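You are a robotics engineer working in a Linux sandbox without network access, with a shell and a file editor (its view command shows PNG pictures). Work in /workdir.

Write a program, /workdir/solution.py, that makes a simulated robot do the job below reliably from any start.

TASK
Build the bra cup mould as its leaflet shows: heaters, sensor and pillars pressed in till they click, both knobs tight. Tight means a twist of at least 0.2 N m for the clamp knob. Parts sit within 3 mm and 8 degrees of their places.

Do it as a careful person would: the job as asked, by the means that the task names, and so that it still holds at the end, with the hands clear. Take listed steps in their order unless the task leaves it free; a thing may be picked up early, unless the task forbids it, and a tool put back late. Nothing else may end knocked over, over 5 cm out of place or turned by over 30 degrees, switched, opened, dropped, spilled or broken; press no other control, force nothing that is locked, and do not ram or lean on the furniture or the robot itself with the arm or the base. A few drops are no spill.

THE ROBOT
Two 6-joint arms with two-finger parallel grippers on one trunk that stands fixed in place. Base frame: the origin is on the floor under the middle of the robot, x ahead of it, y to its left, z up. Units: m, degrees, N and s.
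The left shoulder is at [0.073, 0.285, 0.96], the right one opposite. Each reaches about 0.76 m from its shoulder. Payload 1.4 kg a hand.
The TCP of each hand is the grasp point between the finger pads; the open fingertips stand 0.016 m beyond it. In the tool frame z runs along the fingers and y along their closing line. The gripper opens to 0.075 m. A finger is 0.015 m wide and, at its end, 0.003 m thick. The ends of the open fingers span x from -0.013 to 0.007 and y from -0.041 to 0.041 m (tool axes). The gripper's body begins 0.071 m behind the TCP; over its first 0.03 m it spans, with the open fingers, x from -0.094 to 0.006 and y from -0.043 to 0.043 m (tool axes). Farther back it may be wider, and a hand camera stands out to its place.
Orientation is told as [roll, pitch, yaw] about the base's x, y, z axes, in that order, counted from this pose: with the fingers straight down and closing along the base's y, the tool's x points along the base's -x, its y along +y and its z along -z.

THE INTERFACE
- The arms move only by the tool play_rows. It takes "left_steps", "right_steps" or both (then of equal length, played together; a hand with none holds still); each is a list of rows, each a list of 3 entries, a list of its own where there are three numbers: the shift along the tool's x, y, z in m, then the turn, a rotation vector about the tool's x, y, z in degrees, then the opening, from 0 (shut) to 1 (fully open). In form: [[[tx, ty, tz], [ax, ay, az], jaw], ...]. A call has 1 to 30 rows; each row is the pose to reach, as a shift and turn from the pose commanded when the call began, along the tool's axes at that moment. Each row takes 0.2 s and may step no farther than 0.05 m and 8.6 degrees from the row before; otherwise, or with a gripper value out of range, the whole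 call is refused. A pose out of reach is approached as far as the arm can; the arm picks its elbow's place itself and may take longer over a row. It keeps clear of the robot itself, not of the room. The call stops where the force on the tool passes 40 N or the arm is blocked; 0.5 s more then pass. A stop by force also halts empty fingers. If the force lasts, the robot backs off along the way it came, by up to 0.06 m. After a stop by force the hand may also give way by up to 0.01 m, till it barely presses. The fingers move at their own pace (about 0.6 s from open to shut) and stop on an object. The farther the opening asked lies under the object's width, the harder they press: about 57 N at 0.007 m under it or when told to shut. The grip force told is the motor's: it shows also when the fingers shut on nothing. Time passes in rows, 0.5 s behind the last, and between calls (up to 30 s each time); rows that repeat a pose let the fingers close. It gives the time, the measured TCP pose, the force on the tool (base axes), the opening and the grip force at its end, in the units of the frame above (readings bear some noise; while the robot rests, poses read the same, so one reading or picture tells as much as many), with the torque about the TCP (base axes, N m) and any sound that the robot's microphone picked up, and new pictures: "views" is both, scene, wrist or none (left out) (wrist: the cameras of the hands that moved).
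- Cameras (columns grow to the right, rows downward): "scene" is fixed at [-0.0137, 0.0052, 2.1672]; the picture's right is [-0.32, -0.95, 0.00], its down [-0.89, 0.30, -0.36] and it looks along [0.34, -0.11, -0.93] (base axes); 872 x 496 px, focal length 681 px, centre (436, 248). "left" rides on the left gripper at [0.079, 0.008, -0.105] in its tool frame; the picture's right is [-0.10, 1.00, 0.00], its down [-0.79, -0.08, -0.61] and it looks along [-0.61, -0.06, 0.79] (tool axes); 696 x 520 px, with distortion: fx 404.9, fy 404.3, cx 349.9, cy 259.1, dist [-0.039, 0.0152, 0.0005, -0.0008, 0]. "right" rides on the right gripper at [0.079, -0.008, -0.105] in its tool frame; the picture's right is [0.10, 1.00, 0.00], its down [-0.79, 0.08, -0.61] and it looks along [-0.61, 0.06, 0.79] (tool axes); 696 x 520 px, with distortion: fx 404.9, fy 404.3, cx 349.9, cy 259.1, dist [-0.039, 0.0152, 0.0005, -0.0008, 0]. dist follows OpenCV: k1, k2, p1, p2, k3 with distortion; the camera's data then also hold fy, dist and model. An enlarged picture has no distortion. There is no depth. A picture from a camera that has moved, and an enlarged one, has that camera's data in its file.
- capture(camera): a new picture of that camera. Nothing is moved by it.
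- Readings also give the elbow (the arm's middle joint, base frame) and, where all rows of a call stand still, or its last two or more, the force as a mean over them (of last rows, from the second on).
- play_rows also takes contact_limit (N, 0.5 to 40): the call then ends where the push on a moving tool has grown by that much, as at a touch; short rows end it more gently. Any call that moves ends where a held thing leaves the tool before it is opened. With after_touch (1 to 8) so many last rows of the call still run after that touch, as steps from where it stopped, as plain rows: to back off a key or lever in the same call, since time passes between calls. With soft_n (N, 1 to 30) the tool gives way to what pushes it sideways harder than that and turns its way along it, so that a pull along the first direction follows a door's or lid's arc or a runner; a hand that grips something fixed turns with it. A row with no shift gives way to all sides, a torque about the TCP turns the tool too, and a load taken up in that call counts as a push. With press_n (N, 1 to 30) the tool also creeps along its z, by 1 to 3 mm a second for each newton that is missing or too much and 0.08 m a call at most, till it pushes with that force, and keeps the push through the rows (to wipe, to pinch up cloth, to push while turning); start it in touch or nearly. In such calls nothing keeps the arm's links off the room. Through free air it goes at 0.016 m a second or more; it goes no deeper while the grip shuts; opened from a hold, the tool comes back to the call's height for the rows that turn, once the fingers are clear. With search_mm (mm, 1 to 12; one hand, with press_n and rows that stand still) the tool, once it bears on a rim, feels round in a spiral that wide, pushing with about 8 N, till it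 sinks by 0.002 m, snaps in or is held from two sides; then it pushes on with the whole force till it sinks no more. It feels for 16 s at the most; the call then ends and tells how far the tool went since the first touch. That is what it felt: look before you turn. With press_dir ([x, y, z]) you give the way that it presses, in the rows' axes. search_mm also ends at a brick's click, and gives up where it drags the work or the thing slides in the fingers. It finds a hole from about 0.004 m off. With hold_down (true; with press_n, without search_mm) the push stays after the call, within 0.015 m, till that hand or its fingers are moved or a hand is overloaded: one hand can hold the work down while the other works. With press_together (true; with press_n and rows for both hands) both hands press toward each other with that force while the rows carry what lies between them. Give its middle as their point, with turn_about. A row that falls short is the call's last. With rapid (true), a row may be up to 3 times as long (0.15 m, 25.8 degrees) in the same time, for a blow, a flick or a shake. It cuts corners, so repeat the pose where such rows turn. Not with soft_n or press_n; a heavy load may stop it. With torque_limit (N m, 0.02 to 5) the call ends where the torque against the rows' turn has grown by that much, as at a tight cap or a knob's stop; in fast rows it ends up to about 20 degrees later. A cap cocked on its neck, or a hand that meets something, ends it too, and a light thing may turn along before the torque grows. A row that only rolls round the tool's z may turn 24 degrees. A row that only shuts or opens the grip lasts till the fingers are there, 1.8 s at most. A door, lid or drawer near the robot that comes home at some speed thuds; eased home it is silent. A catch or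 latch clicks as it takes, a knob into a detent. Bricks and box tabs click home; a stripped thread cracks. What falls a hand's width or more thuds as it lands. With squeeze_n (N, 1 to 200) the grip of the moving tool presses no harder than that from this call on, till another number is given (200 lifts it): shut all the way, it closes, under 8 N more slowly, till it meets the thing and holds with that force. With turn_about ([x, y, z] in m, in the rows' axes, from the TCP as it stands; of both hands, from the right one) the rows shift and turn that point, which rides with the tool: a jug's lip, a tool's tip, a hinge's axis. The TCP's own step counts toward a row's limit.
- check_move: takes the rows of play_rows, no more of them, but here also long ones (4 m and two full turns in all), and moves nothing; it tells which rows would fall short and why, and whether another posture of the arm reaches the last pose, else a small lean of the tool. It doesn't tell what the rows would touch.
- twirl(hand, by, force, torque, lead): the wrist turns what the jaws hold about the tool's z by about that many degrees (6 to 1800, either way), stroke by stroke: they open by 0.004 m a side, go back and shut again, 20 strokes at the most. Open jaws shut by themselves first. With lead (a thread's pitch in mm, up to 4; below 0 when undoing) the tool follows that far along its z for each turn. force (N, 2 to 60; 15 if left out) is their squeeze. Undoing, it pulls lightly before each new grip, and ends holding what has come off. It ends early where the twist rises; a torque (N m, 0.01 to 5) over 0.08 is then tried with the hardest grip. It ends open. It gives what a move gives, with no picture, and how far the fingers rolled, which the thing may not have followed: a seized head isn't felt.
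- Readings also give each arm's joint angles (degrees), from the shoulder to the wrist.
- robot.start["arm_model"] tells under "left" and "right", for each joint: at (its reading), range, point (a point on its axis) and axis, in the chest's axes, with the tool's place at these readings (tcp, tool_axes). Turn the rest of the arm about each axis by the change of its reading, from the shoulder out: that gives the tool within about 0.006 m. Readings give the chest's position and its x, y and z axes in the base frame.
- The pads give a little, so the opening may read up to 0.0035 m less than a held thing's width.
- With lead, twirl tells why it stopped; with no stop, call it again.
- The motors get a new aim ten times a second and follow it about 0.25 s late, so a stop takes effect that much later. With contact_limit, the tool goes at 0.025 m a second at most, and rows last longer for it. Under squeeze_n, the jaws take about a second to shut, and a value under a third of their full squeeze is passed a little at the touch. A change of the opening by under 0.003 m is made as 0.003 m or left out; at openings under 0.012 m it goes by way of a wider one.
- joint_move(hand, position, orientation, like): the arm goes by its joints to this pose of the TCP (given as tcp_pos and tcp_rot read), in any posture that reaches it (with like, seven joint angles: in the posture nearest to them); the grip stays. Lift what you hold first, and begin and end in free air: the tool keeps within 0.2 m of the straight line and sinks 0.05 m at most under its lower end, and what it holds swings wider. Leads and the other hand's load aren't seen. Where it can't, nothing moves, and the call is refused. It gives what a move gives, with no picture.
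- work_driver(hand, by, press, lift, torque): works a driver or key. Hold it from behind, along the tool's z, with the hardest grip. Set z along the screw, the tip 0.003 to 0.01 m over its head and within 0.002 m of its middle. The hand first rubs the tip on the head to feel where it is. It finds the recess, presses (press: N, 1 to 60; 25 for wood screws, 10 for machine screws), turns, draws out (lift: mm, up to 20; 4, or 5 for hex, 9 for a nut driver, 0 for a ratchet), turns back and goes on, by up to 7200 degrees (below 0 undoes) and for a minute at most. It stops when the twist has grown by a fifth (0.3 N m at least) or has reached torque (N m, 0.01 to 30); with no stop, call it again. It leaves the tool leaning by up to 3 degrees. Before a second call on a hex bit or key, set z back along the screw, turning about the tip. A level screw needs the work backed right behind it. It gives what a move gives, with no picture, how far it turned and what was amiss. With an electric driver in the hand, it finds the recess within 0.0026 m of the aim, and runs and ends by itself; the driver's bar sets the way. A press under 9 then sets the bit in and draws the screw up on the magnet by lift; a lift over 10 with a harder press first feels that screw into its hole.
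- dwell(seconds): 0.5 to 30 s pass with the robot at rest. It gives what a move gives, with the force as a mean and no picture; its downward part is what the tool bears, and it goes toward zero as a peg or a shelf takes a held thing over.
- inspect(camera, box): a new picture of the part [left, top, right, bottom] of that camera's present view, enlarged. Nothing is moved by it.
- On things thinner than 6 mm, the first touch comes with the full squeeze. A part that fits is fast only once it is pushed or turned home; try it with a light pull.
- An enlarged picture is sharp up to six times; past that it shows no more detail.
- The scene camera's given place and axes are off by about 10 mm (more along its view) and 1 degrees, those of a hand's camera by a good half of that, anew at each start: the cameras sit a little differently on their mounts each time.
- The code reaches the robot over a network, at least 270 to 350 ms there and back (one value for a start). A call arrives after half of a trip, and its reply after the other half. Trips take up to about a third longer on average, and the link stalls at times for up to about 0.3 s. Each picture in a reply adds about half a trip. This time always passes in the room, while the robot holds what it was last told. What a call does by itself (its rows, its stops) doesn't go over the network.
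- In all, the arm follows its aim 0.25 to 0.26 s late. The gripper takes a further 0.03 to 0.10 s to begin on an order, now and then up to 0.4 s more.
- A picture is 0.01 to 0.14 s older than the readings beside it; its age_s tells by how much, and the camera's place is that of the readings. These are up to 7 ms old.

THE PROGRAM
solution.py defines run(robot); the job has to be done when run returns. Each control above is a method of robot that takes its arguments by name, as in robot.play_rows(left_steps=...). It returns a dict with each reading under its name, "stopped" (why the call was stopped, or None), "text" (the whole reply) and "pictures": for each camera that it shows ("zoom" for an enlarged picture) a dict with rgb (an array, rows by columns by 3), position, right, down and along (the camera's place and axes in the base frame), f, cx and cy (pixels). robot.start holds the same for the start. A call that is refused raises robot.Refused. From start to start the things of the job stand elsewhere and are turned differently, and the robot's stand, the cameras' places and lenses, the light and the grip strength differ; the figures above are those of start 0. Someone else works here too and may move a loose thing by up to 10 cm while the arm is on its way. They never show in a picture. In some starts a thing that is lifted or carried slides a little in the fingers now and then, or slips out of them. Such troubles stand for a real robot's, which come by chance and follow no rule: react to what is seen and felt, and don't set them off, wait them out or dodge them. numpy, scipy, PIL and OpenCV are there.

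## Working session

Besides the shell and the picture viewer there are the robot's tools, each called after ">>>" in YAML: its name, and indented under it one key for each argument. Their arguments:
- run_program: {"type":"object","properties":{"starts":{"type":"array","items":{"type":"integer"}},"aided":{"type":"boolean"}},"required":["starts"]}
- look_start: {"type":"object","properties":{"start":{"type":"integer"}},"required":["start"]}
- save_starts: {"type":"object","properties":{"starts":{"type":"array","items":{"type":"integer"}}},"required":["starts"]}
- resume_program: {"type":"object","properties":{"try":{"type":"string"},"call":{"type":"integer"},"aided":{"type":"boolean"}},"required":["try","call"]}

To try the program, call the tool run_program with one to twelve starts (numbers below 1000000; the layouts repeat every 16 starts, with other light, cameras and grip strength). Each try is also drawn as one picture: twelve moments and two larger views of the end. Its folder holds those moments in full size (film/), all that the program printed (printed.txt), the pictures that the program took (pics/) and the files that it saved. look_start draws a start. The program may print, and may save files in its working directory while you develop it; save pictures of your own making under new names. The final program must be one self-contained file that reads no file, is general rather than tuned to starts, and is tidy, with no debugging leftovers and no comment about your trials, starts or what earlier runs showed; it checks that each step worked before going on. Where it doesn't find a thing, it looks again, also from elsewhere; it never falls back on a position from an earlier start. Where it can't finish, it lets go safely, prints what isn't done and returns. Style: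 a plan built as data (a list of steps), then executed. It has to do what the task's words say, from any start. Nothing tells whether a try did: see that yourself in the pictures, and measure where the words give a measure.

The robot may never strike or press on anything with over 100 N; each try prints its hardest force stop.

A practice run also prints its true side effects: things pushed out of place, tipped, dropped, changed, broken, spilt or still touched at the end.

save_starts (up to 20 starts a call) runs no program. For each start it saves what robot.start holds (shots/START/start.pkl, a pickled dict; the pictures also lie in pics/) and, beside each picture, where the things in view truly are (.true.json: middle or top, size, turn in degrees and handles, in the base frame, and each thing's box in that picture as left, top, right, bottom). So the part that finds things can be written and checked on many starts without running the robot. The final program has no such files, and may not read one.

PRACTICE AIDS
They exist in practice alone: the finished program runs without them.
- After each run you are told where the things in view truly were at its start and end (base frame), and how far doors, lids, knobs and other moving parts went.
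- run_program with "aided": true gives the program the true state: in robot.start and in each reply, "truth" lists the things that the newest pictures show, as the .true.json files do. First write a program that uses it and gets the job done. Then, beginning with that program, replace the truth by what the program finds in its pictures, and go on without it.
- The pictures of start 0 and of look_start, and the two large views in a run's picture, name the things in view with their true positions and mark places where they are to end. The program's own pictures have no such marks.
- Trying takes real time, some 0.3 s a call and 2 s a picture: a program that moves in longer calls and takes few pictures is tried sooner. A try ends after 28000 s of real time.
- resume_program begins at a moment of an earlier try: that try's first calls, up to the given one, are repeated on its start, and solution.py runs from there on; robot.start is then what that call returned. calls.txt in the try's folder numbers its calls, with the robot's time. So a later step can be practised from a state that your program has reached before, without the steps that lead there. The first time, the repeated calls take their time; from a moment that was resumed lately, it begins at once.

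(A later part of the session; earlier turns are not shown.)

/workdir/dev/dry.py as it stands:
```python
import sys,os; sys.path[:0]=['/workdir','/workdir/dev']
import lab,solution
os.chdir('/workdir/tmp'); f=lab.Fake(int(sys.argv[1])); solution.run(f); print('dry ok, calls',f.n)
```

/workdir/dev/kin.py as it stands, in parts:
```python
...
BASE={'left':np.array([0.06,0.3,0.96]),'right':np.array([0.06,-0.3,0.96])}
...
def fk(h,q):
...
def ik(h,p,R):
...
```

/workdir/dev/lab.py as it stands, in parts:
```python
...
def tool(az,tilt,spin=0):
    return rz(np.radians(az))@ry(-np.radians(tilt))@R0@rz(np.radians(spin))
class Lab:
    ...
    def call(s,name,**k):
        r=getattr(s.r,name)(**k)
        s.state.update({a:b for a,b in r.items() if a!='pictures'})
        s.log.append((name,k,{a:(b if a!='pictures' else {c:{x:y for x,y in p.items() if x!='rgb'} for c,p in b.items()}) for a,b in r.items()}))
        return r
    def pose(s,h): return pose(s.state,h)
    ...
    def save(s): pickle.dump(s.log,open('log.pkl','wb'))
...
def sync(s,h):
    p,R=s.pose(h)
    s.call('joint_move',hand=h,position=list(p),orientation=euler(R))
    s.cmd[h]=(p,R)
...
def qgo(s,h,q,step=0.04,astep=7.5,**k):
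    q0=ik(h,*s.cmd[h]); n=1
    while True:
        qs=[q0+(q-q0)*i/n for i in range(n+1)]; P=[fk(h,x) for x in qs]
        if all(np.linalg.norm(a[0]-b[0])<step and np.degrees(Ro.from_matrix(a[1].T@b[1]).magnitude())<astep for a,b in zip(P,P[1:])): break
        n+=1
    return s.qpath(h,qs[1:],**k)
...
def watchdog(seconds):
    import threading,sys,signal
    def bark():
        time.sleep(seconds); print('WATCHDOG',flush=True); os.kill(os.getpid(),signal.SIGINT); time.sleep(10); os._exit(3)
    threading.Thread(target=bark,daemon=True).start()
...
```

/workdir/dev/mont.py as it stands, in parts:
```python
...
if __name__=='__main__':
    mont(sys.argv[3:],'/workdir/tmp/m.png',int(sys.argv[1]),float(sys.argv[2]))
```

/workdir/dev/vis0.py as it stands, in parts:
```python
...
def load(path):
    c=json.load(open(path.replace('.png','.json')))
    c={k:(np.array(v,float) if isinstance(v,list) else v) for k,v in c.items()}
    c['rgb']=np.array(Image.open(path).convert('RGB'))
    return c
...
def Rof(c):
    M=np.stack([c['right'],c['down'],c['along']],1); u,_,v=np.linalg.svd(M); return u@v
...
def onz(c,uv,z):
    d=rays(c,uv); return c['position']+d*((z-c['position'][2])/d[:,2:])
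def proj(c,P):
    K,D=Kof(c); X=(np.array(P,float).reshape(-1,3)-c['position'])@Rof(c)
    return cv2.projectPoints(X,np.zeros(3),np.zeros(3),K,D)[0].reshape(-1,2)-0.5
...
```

```bash
cd /workdir; cat > tmp/fit.py <<'E'
import sys; sys.path.insert(0,'/workdir/dev')
from calib import *
np.set_printoptions(precision=2,suppress=True,linewidth=220)
def frames(h,q):
    sg=1 if h=='right' else -1
    A=rz(sg*q[0]); p0=BASE[h]; p1=p0+A@[L0,0,0]
    p2=p1+A@ry(q[1])@[0,0,L1]; p3=p2+A@ry(q[1]+q[2]-BEND)@[0,0,L2]
    B=A@ry(q[1]+q[2]+q[3]); p4=p3+B@[0,0,L3]
    R=B@rx(sg*(q[4]-np.pi/2))@rz(sg*q[5])
    ax=[np.array([0,0,sg]),A[:,1],A[:,1],A[:,1],sg*B[:,0],sg*R[:,2]]
    return [p0,p1,p2,p3,p4,p4],ax,R
def grav(h,q):
    P,ax,R=frames(h,q)
    ms=[(1.24,(P[1]+P[2])/2,1),(0.85,P[2]*0.45+P[3]*0.55,2),(0.46,P[3]*0.2+P[4]*0.8,3),(0.35,P[4],4),(0.55,P[4]+R@[0.005,0,0.085],5)]
    return np.array([sum(np.cross(c-P[j],[0,0,-9.81*m])@ax[j] for m,c,k in ms if k>=j) for j in range(6)])
def data(run,h):
    D=[o for o in pickle.load(open(run+'/pnp.pkl','rb')) if h in o['f'].split('/')[-1]]
    for o in D:
        o['q']=q6(o['r'][h+'_joint angles']); o['g']=grav(h,o['q'])
        o['pt']=o['c']['position']+o['x'][:3]; o['Rt']=Ro.from_rotvec(o['x'][3:]).as_matrix()@Rof(o['c'])
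        o['qc']=ik(h,*o['r']['cmd'][1:])
    return D
if __name__=='__main__':
  for run in ['runs/008_start13','runs/008_start29','runs/008_start45']:
    for h in ('right','left'):
        D=data(run,h)
        # nominal mount from joints
        T=np.array([np.r_[fk(h,o['q'])[1].T@(o['c']['position']-fk(h,o['q'])[0]),Ro.from_matrix(fk(h,o['q'])[1].T@Rof(o['c'])).as_rotvec()] for o in D])
        tm=T[:,:3].mean(0); Rm=Ro.from_rotvec(T[:,3:]).mean().as_matrix()
        if run.endswith('13'): print('mount',tm*1000,Rm.round(5).tolist(),'sd',T[:,:3].std(0)*1000,np.degrees(T[:,3:].std(0)))
        for o in D:
            R=Rof(o['c'])@Rm.T; o['q']=ik(h,o['c']['position']-R@tm,R)
        def model(x,o,use):
            q=o['q']+x[10:16]*('off' in use)+x[16:22]*o['g']*('cmp' in use)+x[22:28]*np.tanh(o['g']/0.05)*('bl' in use)+x[28:34]*np.tanh((o['qc']-o['q'])/0.003)*('dir' in use)
            p,R=fk(h,q); pc=p+R@(tm+x[4:7]); Rc=R@Ro.from_rotvec(x[7:10]).as_matrix()@Rm
            Z=rz(-x[3]); return Z@(pc-[0.435,-0.08,0]-x[:3]),Z@Rc
        for use in ([],['off'],['off','cmp'],['off','cmp','bl'],['off','cmp','bl','dir']):
            def res(x):
                out=[]
                for o in D:
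                    p,R=model(x,o,use); e=Ro.from_matrix(R@o['Rt'].T).as_rotvec()
                    look=o['Rt'][:,2]*0.2
                    out+=list((p-o['pt']+np.cross(e,look))*1000)+list(np.degrees(e)*2)
                return np.r_[out,x[4:]*10]
            s=least_squares(res,np.zeros(34),loss='soft_l1')
            r=s.fun[:len(D)*6].reshape(-1,6)
            print(run[-2:],h,use,'rms mm',r[:,:3].std(0),'deg',r[:,3:].std(0)/2)
            if len(use) in (2,4): print('    plate',s.x[:3]*1000,'%.2f'%np.degrees(s.x[3]),'mount',s.x[4:7]*1000,np.degrees(s.x[7:10]),'off',np.degrees(s.x[10:16]),'cmp',np.degrees(s.x[16:22]),'bl',np.degrees(s.x[22:28]),'dir',np.degrees(s.x[28:34]))
E
timeout 560 python3 tmp/fit.py
```

```text
mount [  79.34   -7.89 -105.18] [[0.09721, -0.78679, -0.60951], [0.99526, 0.07681, 0.05958], [-6e-05, -0.61242, 0.79053]] sd [0.33 0.29 0.22] [0.05 0.05 0.04]
13 right [] rms mm [2.2  3.61 4.03] deg [1.95 1.41 0.67]
13 right ['off'] rms mm [0.69 0.92 1.05] deg [0.14 0.19 0.23]
13 right ['off', 'cmp'] rms mm [0.56 0.92 0.92] deg [0.14 0.15 0.23]
    plate [-17.06  -4.25   9.25] 0.16 mount [ 0.47  2.8  -2.72] [ 0.63  0.04 -0.39] off [-0.   -1.72  1.18  5.09 -0.18 -0.37] cmp [ 0.    0.11 -0.14  1.02 -0.01  0.48] bl [0. 0. 0. 0. 0. 0.] dir [0. 0. 0. 0. 0. 0.]
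13 right ['off', 'cmp', 'bl'] rms mm [0.55 0.91 0.93] deg [0.13 0.15 0.23]
13 right ['off', 'cmp', 'bl', 'dir'] rms mm [0.5  0.62 0.7 ] deg [0.13 0.12 0.15]
    plate [-16.4   -4.15   8.52] 0.11 mount [ 0.3   2.64 -3.  ] [ 0.59  0.06 -0.37] off [-0.   -0.83  0.58  4.96 -0.17 -0.35] cmp [ 0.    0.12 -0.14  0.85 -0.61 -0.02] bl [ 0.   -0.83  0.58  0.02  0.13 -0.07] dir [-0.14 -0.11 -0.03 -0.04 -0.01 -0.1 ]
mount [  79.56    7.83 -104.37] [[-0.09803, -0.78693, -0.60921], [0.99518, -0.07777, -0.05968], [-0.00042, -0.61212, 0.79076]] sd [0.5  0.58 0.32] [0.06 0.05 0.04]
13 left [] rms mm [1.11 1.26 3.46] deg [1.53 1.19 0.83]
13 left ['off'] rms mm [0.9  0.74 0.57] deg [0.13 0.15 0.16]
13 left ['off', 'cmp'] rms mm [0.88 0.73 0.55] deg [0.13 0.12 0.16]
    plate [25.8   0.55 -0.58] -0.19 mount [ 4.63  1.94 -0.6 ] [-0.35  0.11  0.33] off [-0.   -0.49  0.9  -3.89  2.34 -0.34] cmp [ 0.    0.07 -0.29  0.81  0.04  0.56] bl [0. 0. 0. 0. 0. 0.] dir [0. 0. 0. 0. 0. 0.]
13 left ['off', 'cmp', 'bl'] rms mm [0.75 0.66 0.59] deg [0.11 0.14 0.15]
13 left ['off', 'cmp', 'bl', 'dir'] rms mm [0.45 0.56 0.62] deg [0.11 0.13 0.11]
    plate [25.39  1.5   0.18] -0.01 mount [ 4.91  1.93 -1.36] [-0.35  0.11  0.24] off [-0.   -0.42  1.06 -3.88  2.44 -0.26] cmp [-0.    0.1  -0.52  0.94 -0.68  0.01] bl [ 0.   -0.42  1.06 -0.09  0.22  0.07] dir [-0.08 -0.04 -0.04 -0.    0.09 -0.05]
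29 right [] rms mm [2.3  3.68 3.98] deg [1.86 1.44 0.63]
29 right ['off'] rms mm [0.69 0.91 1.05] deg [0.14 0.19 0.18]
29 right ['off', 'cmp'] rms mm [0.5  0.91 0.87] deg [0.14 0.15 0.18]
    plate [-17.66  -3.68   9.33] 0.22 mount [ 0.28 -0.24 -0.91] [ 0.45  0.23 -0.46] off [ 0.   -2.01  1.13  4.97 -0.19 -0.46] cmp [ 0.    0.13 -0.08  1.05 -0.05  0.53] bl [0. 0. 0. 0. 0. 0.] dir [0. 0. 0. 0. 0. 0.]
29 right ['off', 'cmp', 'bl'] rms mm [0.49 0.89 0.87] deg [0.13 0.14 0.18]
29 right ['off', 'cmp', 'bl', 'dir'] rms mm [0.36 0.49 0.7 ] deg [0.11 0.12 0.1 ]
    plate [-16.14  -2.97   8.67] 0.20 mount [ 0.13 -0.48 -1.45] [ 0.4   0.23 -0.45] off [ 0.   -0.75  0.34  4.93 -0.17 -0.45] cmp [ 0.    0.12 -0.06  0.73 -0.97 -0.02] bl [ 0.   -0.75  0.34  0.04  0.13 -0.19] dir [-0.17 -0.1   0.   -0.04 -0.05 -0.05]
29 left [] rms mm [1.14 1.06 3.33] deg [1.52 1.17 0.82]
29 left ['off'] rms mm [0.92 0.64 0.6 ] deg [0.12 0.15 0.16]
29 left ['off', 'cmp'] rms mm [0.88 0.65 0.57] deg [0.12 0.11 0.16]
    plate [27.18 -1.35 -2.95] -0.25 mount [-3.76  4.08  5.18] [-0.38 -0.35  0.42] off [-0.   -0.06  0.38 -4.15  2.33 -0.46] cmp [-0.    0.05 -0.18  0.77 -0.12  0.5 ] bl [0. 0. 0. 0. 0. 0.] dir [0. 0. 0. 0. 0. 0.]
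29 left ['off', 'cmp', 'bl'] rms mm [0.77 0.61 0.61] deg [0.11 0.12 0.15]
29 left ['off', 'cmp', 'bl', 'dir'] rms mm [0.45 0.41 0.6 ] deg [0.07 0.09 0.09]
    plate [26.28  0.58  1.63] 0.13 mount [-3.47  4.04  2.49] [-0.36 -0.39  0.24] off [ 0.   -0.43  0.47 -3.52  2.5  -0.27] cmp [-0.    0.11 -0.33  0.97 -0.76  0.  ] bl [-0.   -0.43  0.47 -0.3   0.12 -0.03] dir [-0.16 -0.07 -0.03 -0.02 -0.07 -0.02]
45 right [] rms mm [2.25 3.52 4.03] deg [1.89 1.48 0.64]
45 right ['off'] rms mm [0.69 0.86 1.01] deg [0.15 0.23 0.22]
45 right ['off', 'cmp'] rms mm [0.57 0.87 0.86] deg [0.15 0.18 0.21]
    plate [-17.48  -3.8    8.8 ] 0.16 mount [ 3.98 -3.48 -5.99] [-0.13 -0.08 -0.31] off [ 0.   -1.69  0.97  5.02 -0.18 -0.33] cmp [-0.    0.11 -0.08  1.05  0.14  0.6 ] bl [0. 0. 0. 0. 0. 0.] dir [0. 0. 0. 0. 0. 0.]
45 right ['off', 'cmp', 'bl'] rms mm [0.55 0.86 0.87] deg [0.14 0.17 0.21]
45 right ['off', 'cmp', 'bl', 'dir'] rms mm [0.38 0.53 0.76] deg [0.13 0.14 0.13]
    plate [-15.91  -3.05   8.48] 0.14 mount [ 3.87 -3.68 -6.58] [-0.18 -0.08 -0.29] off [ 0.   -0.6   0.24  5.06 -0.17 -0.32] cmp [ 0.    0.1  -0.07  0.77 -0.83 -0.02] bl [-0.   -0.6   0.24  0.04  0.1  -0.11] dir [-0.17 -0.08  0.02 -0.03 -0.08 -0.08]
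45 left [] rms mm [1.17 1.26 3.6 ] deg [1.55 1.21 0.82]
45 left ['off'] rms mm [0.94 0.71 0.58] deg [0.12 0.16 0.16]
45 left ['off', 'cmp'] rms mm [0.91 0.72 0.55] deg [0.12 0.13 0.16]
    plate [26.83 -0.02 -1.17] -0.21 mount [ 1.21 -4.57  4.37] [-0.3   0.15  0.34] off [ 0.   -0.3   0.09 -3.98  2.33 -0.31] cmp [-0.    0.06 -0.12  0.68 -0.15  0.39] bl [0. 0. 0. 0. 0. 0.] dir [0. 0. 0. 0. 0. 0.]
45 left ['off', 'cmp', 'bl'] rms mm [0.82 0.67 0.58] deg [0.1  0.14 0.16]
45 left ['off', 'cmp', 'bl', 'dir'] rms mm [0.28 0.23 0.55] deg [0.07 0.11 0.06]
    plate [26.01  2.23  3.44] 0.18 mount [ 1.53 -4.66  1.91] [-0.26  0.11  0.17] off [-0.   -0.58  0.36 -3.36  2.5  -0.13] cmp [-0.    0.13 -0.27  0.77 -0.44 -0.  ] bl [-0.   -0.58  0.36 -0.24  0.03 -0.06] dir [-0.2  -0.05 -0.01 -0.02 -0.11 -0.06]
```

```bash
cd /workdir
cat > tmp/t.py <<'E'
import sys; sys.path.insert(0,'dev')
from vis0 import *
np.set_printoptions(precision=3,suppress=True,linewidth=200)
c=load('shots/0/pics/000_scene.png')
print('table corners',onz(c,[[183,184],[236,415],[640,294],[872,215]],0.74))
print('column foot',onz(c,[[108,446],[215,412],[0,425]],0.0))
print('leaflet bottom',onz(c,[[333,218],[505,165]],0.742))
for z in (0.9,0.95,1.0): print('leaflet top',z,onz(c,[[296,101],[492,46]],z)[:,:2].ravel())
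c=load('shots/8/pics/000_scene.png')
print('8 table corners',onz(c,[[228,192],[287,360],[872,140]],0.74))
print('column foot',onz(c,[[192,397],[268,362],[78,380]],0.0))
print('column edge',[onz(c,[[262,316],[0,203]],z)[:,:2].ravel() for z in (0,0.74,1.2)])
c=load('shots/6/pics/000_scene.png')
print('6 table corners',onz(c,[[270,692-496],[430,613-496]],0.74))
print('column foot',onz(c,[[250,580-496],[290,610-496]],0.0))
c=load('shots/9/pics/000_scene.png')
print('9 table corners',onz(c,[[1396-872,62],[1250-872,112],[1402-872,495]],0.74))
print('column foot',onz(c,[[1240-872,113],[1256-872,112],[1438-872,60]],0.0))
print('leaflet bottom',onz(c,[[1388-872,143],[1455-872,281]],0.742))
for z in (0.9,0.95,1.0): print('leaflet top',z,onz(c,[[1463-872,76],[1562-872,224]],z)[:,:2].ravel())
ims=[]
for s in range(16):
    c=load(f'shots/{s}/pics/000_scene.png')
    X,Y=np.meshgrid(np.arange(1.0,0.1,-0.0035),np.arange(0.8,-0.95,-0.0035),indexing='ij')
    uv=proj(c,np.c_[X.ravel(),Y.ravel(),np.full(X.size,0.74)]).reshape(*X.shape,2).astype(np.float32)
    im=cv2.remap(c['rgb'],uv[...,0],uv[...,1],cv2.INTER_LINEAR)
    for y in (0.3,-0.3):
        cv2.circle(im,(int((0.8-y)/.0035),int((1-0.06)/.0035)),int(0.49/.0035),(0,255,0),1)
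    cv2.putText(im,str(s),(5,20),0,0.7,(255,255,0),2); ims.append(im)
Image.fromarray(np.vstack([np.hstack(ims[i*4:i*4+4]) for i in range(4)])).save('tmp/m.png')
E
python3 tmp/t.py
```

```text
table corners [[ 0.842  0.338  0.74 ]
 [ 0.286  0.336  0.74 ]
 [ 0.26  -0.558  0.74 ]
 [ 0.264 -1.14   0.74 ]]
column foot [[0.475 0.9   0.   ]
 [0.472 0.568 0.   ]
 [0.644 1.207 0.   ]]
leaflet bottom [[ 0.647  0.03   0.742]
 [ 0.65  -0.389  0.742]]
leaflet top 0.9 [ 0.866  0.03   0.867 -0.423]
leaflet top 0.95 [ 0.832  0.029  0.832 -0.406]
leaflet top 1.0 [ 0.797  0.028  0.797 -0.39 ]
8 table corners [[ 0.84   0.559  0.74 ]
 [ 0.305  0.584  0.74 ]
 [ 0.131 -1.266  0.74 ]]
column foot [[ 0.488  1.119  0.   ]
 [ 0.482  0.8    0.   ]
 [ 0.751  1.505 -0.   ]]
column edge [array([0.668, 0.755, 1.644, 1.606]), array([0.448, 0.602, 1.104, 1.174]), array([0.311, 0.507, 0.768, 0.906])]
6 table corners [[0.224 0.503 0.74 ]
 [0.85  0.461 0.74 ]]
column foot [[0.844 1.957 0.   ]
 [0.873 1.61  0.   ]]
9 table corners [[ 0.922  0.302  0.74 ]
 [ 0.435  0.312  0.74 ]
 [ 0.381 -0.774  0.74 ]]
column foot [[ 0.494  0.867  0.   ]
 [ 0.57   0.841  0.   ]
 [ 1.57   0.758 -0.   ]]
leaflet bottom [[ 0.765  0.05   0.742]
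 [ 0.737 -0.39   0.742]]
leaflet top 0.9 [ 0.969  0.075  0.968 -0.384]
leaflet top 0.95 [ 0.931  0.045  0.931 -0.39 ]
leaflet top 1.0 [ 0.894  0.014  0.894 -0.395]
```

View /workdir/tmp/m.png

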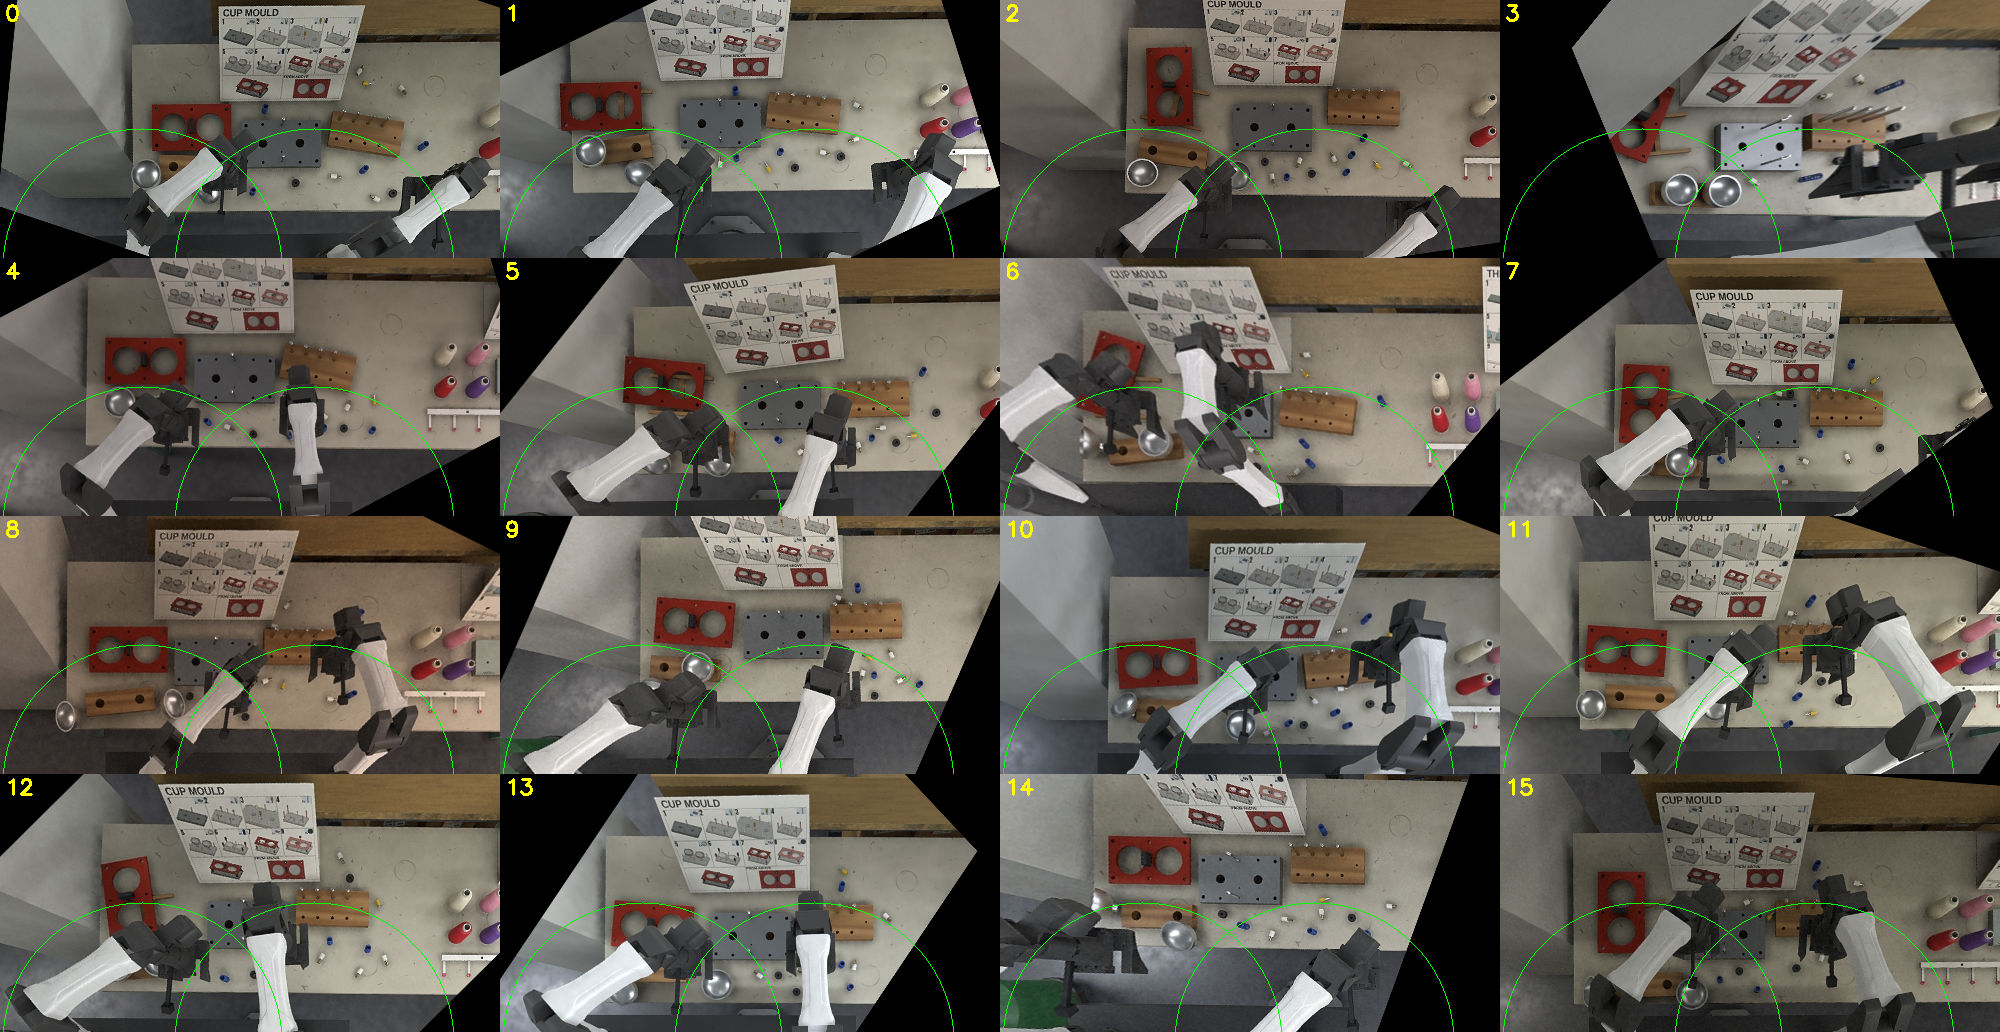

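```bash
cd /workdir
cat > tmp/fit2.py <<'E'
import sys; sys.path[:0]=['/workdir/dev','/workdir/tmp']
from fit import *
KP=np.array([80,80,80,10,10,10.])
for h in ('right','left'):
    DD=[]
    for i,run in enumerate(['runs/008_start13','runs/008_start29','runs/008_start45']):
        for o in data(run,h): o['i']=i; DD.append(o)
    T=np.array([np.r_[fk(h,o['q'])[1].T@(o['c']['position']-fk(h,o['q'])[0]),Ro.from_matrix(fk(h,o['q'])[1].T@Rof(o['c'])).as_rotvec()] for o in DD])
    tm=T[:,:3].mean(0); Rm=Ro.from_rotvec(T[:,3:]).mean().as_matrix(); print(tm*1000,Rm.round(5).tolist())
    for o in DD:
        R=Rof(o['c'])@Rm.T; o['qcam']=ik(h,o['c']['position']-R@tm,R); o['qj']=o['q']; o['qt']=ik(h,*pose(o['r'],h))
    print('cam-joint',np.degrees(np.std([o['qcam']-o['qj'] for o in DD],0)),'tcp-joint',np.degrees(np.std([o['qt']-o['qj'] for o in DD],0)),'cam-tcp',np.degrees(np.std([o['qt']-o['qcam'] for o in DD],0)))
    d=np.degrees(np.array([o['qc']-o['qj'] for o in DD])); print('lag abs median',np.median(np.abs(d),0),'mean',d.mean(0))
    for src,mode in (('qcam','tau'),('qj','tau'),('qt','tau'),('qcam','sep'),('qcam','tilt')):
        def model(x,o):
            q=o[src]; e=KP*(o['qc']-q); tau=e-o['g']
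            if mode=='sep': q=q+x[4:10]-x[10:16]*(-o['g'])-x[16:22]*np.tanh(e/KP/0.003)
            else: q=q+x[4:10]-x[10:16]*tau-x[16:22]*np.tanh(tau/np.array([.2,.2,.2,.04,.04,.04]))
            m=x[24+6*o['i']:30+6*o['i']]
            p,R=fk(h,q); pc=p+R@(tm+m[:3]); Rc=R@Ro.from_rotvec(m[3:]).as_matrix()@Rm
            Z=Ro.from_rotvec([x[22]*(mode=='tilt'),x[23]*(mode=='tilt'),-x[3]]).as_matrix(); return Z@(pc-[0.435,-0.08,0.76]-x[:3])+[0,0,0.76],Z@Rc
        def res(x):
            out=[]
            for o in DD:
                p,R=model(x,o); e=Ro.from_matrix(R@o['Rt'].T).as_rotvec()
                out+=list((p-o['pt']+np.cross(e,o['Rt'][:,2]*0.2))*1000)+list(np.degrees(e)*2)
            return np.r_[out,x[4:]*10,x[17:19]*1000]
        s=least_squares(res,np.zeros(42),loss='soft_l1',max_nfev=12); r=s.fun[:len(DD)*6].reshape(-1,6)
        print(h,src,mode,'rms',r[:,:3].std(0),r[:,3:].std(0)/2,'plate',s.x[:3]*1000,'%.2f'%np.degrees(s.x[3]),'\n   off',np.degrees(s.x[4:10]),'c',np.degrees(s.x[10:16]),'b',np.degrees(s.x[16:22]),'tilt',np.degrees(s.x[22:24]))
E
timeout 500 python3 tmp/fit2.py
cat > solution.py <<'E'
import sys,os
sys.path.insert(0,'/workdir/dev')
from lab import *
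def tiles(c,res=0.0009):
    X,Y=np.meshgrid(np.arange(0.2,0.82,0.02),np.arange(-0.74,0.62,0.02)); P=np.c_[X.ravel(),Y.ravel(),np.full(X.size,0.75)]-c['position']
    d=P@c['along']; u=np.c_[P@c['right'],P@c['down']]/d[:,None]*c['f']+[c['cx'],c['cy']]
    k=(u>0).all(1)&(u<[872,496]).all(1); u=u[k]; mag=np.clip(np.median(d)/c['f']/res,1.5,6); S=np.array([872,496])/mag
    out=[]; lo,hi=u.min(0),u.max(0); n=np.ceil((hi-lo-0.15*S)/(0.85*S)).astype(int)
    for y in np.linspace(lo[1],hi[1]-S[1],n[1]):
        row=u[(u[:,1]>=y)&(u[:,1]<=y+S[1])]; a,b=row[:,0].min(),row[:,0].max(); m=int(max(1,np.ceil((b-a-0.1*S[0])/(0.9*S[0]))))
        for x in np.linspace(a,b-S[0],m):
            x=np.clip(x,0,872-S[0]); out.append([x,y,x+S[0],y+S[1]])
    return out
def run(robot):
    watchdog(400)
    L=Lab(robot)
    L.sync('left'); L.sync('right')
    for h,sg in (('left',1),('right',-1)):
        a=np.radians(115*sg)
        q=ik(h,BASE[h]+[0.24*np.cos(a),0.24*np.sin(a),0.03],tool(115*sg,0))
        q0=ik(h,*L.cmd[h]); q1=q.copy(); q1[0]=q0[0]
        L.qgo(h,q1); L.qgo(h,q)
    L.call('capture',camera='scene')
    for b in tiles(robot.start['pictures']['scene']): L.call('inspect',camera='scene',box=[float(v) for v in b])
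    L.save()
E
for s in 0 3 6 14; do timeout 100 python3 dev/dry.py $s; done
```

```text
[  79.24   -7.74 -105.19] [[0.09726, -0.78687, -0.6094], [0.99526, 0.07688, 0.05956], [-2e-05, -0.6123, 0.79062]]
cam-joint [0.05 0.07 0.11 0.08 0.03 0.05] tcp-joint [0.04 0.05 0.08 0.06 0.04 0.05] cam-tcp [0.05 0.08 0.14 0.09 0.03 0.05]
lag abs median [0.28 0.81 0.59 0.46 0.51 0.47] mean [ 0.01 -0.01 -0.24  0.1   0.08 -0.05]
right qcam tau rms [0.48 0.6  0.76] [0.14 0.11 0.12] plate [-14.58  -3.49   5.63] 0.01 
   off [-0.12 -0.84  2.27  4.76 -0.18 -0.55] c [-0.27  0.07  0.03  0.68 -0.26 -0.02] b [ 0.28  0.04 -2.15  0.04  0.1   0.08] tilt [-0. -0.]
right qj tau rms [0.42 0.62 0.73] [0.14 0.12 0.14] plate [-14.38  -3.7    5.39] 0.02 
   off [-0.13 -0.8   1.96  4.73 -0.17 -0.57] c [-0.29  0.07  0.03  0.65 -0.26 -0.03] b [ 0.28 -0.01 -1.84  0.05  0.09  0.08] tilt [-0. -0.]
right qt tau rms [0.4  0.55 0.75] [0.15 0.11 0.12] plate [-14.52  -3.44   5.76] -0.00 
   off [-0.11 -0.87  2.23  4.81 -0.2  -0.53] c [-0.19  0.08  0.04  0.65 -0.3  -0.03] b [ 0.25  0.03 -2.2   0.06  0.11  0.08] tilt [0. 0.]
right qcam sep rms [1.25 1.13 1.65] [0.24 0.32 0.14] plate [-18.01  -4.8  -17.14] -0.17 
   off [ 0.04  0.15  0.18  0.65 -0.1  -0.26] c [-0.    0.09  0.84 -0.07  0.   -0.  ] b [ 0.16  0.16  0.03 -0.07  0.08  0.05] tilt [-0.  0.]
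right qcam tilt rms [0.4  0.52 0.32] [0.08 0.12 0.08] plate [-18.62  -3.     2.02] -0.04 
   off [-0.14 -0.28  1.75  4.63 -0.66 -0.52] c [-0.3   0.07  0.02  0.31  0.21 -0.01] b [ 0.29 -0.01 -1.27  0.09  0.07  0.07] tilt [-0.26 -0.93]
[  79.26    7.96 -104.1 ] [[-0.0977, -0.78702, -0.60914], [0.99522, -0.07735, -0.05969], [-0.00015, -0.61206, 0.79081]]
cam-joint [0.05 0.19 0.33 0.15 0.04 0.05] tcp-joint [0.03 0.06 0.08 0.07 0.04 0.05] cam-tcp [0.05 0.19 0.34 0.16 0.04 0.06]
lag abs median [0.23 0.88 0.69 0.41 0.44 0.37] mean [-0.07  0.12 -0.19  0.03 -0.05 -0.08]
left qcam tau rms [1.03 1.01 1.83] [0.22 0.26 0.11] plate [22.07  0.47 11.85] -0.34 
   off [ 0.15 -0.3  -0.75 -1.71  2.06 -0.45] c [-0.02  0.01 -0.1  -0.21 -0.    0.01] b [ 0.15 -0.05 -0.35 -0.28  0.03  0.05] tilt [0. 0.]
left qj tau rms [0.57 0.83 1.54] [0.16 0.15 0.11] plate [24.53 -1.2  -2.57] -0.26 
   off [ 0.24 -0.46 -1.72 -4.73  2.53 -0.41] c [-0.17  0.14  0.19  0.42 -0.27 -0.01] b [ 0.21  0.02  0.6   0.12 -0.03  0.03] tilt [-0.  0.]
left qt tau rms [0.87 1.51 3.15] [0.41 0.19 0.27] plate [12.24  2.48  6.72] -0.18 
   off [ 0.14 -0.05 -0.21 -0.41  0.38  0.05] c [ 0.04 -0.05 -0.13 -0.12  0.07  0.01] b [ 0.09 -0.02 -0.14 -0.21  0.27  0.08] tilt [ 0. -0.]
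left qcam sep rms [1.17 1.16 1.39] [0.29 0.2  0.18] plate [16.49  0.98 10.51] -0.22 
   off [ 0.16 -0.15 -0.11 -0.56  0.99 -0.06] c [-0.   -0.   -0.42 -0.01  0.03  0.  ] b [ 0.15 -0.23 -0.11  0.23  0.12  0.08] tilt [0. 0.]
left qcam tilt rms [1.02 1.01 2.5 ] [0.19 0.22 0.1 ] plate [18.08 -1.11 12.91] -0.22 
   off [ 0.14 -0.25 -0.67 -1.57  1.71 -0.23] c [ 0.02 -0.03 -0.12 -0.23 -0.01  0.01] b [ 0.15 -0.04 -0.31 -0.25  0.05  0.07] tilt [ 0.6 -1.7]
dry ok, calls 4
dry ok, calls 4
dry ok, calls 4
dry ok, calls 4
```

```bash
cd /workdir
cp solution.py dev/exp_survey.py
```

```text
(no output)
```

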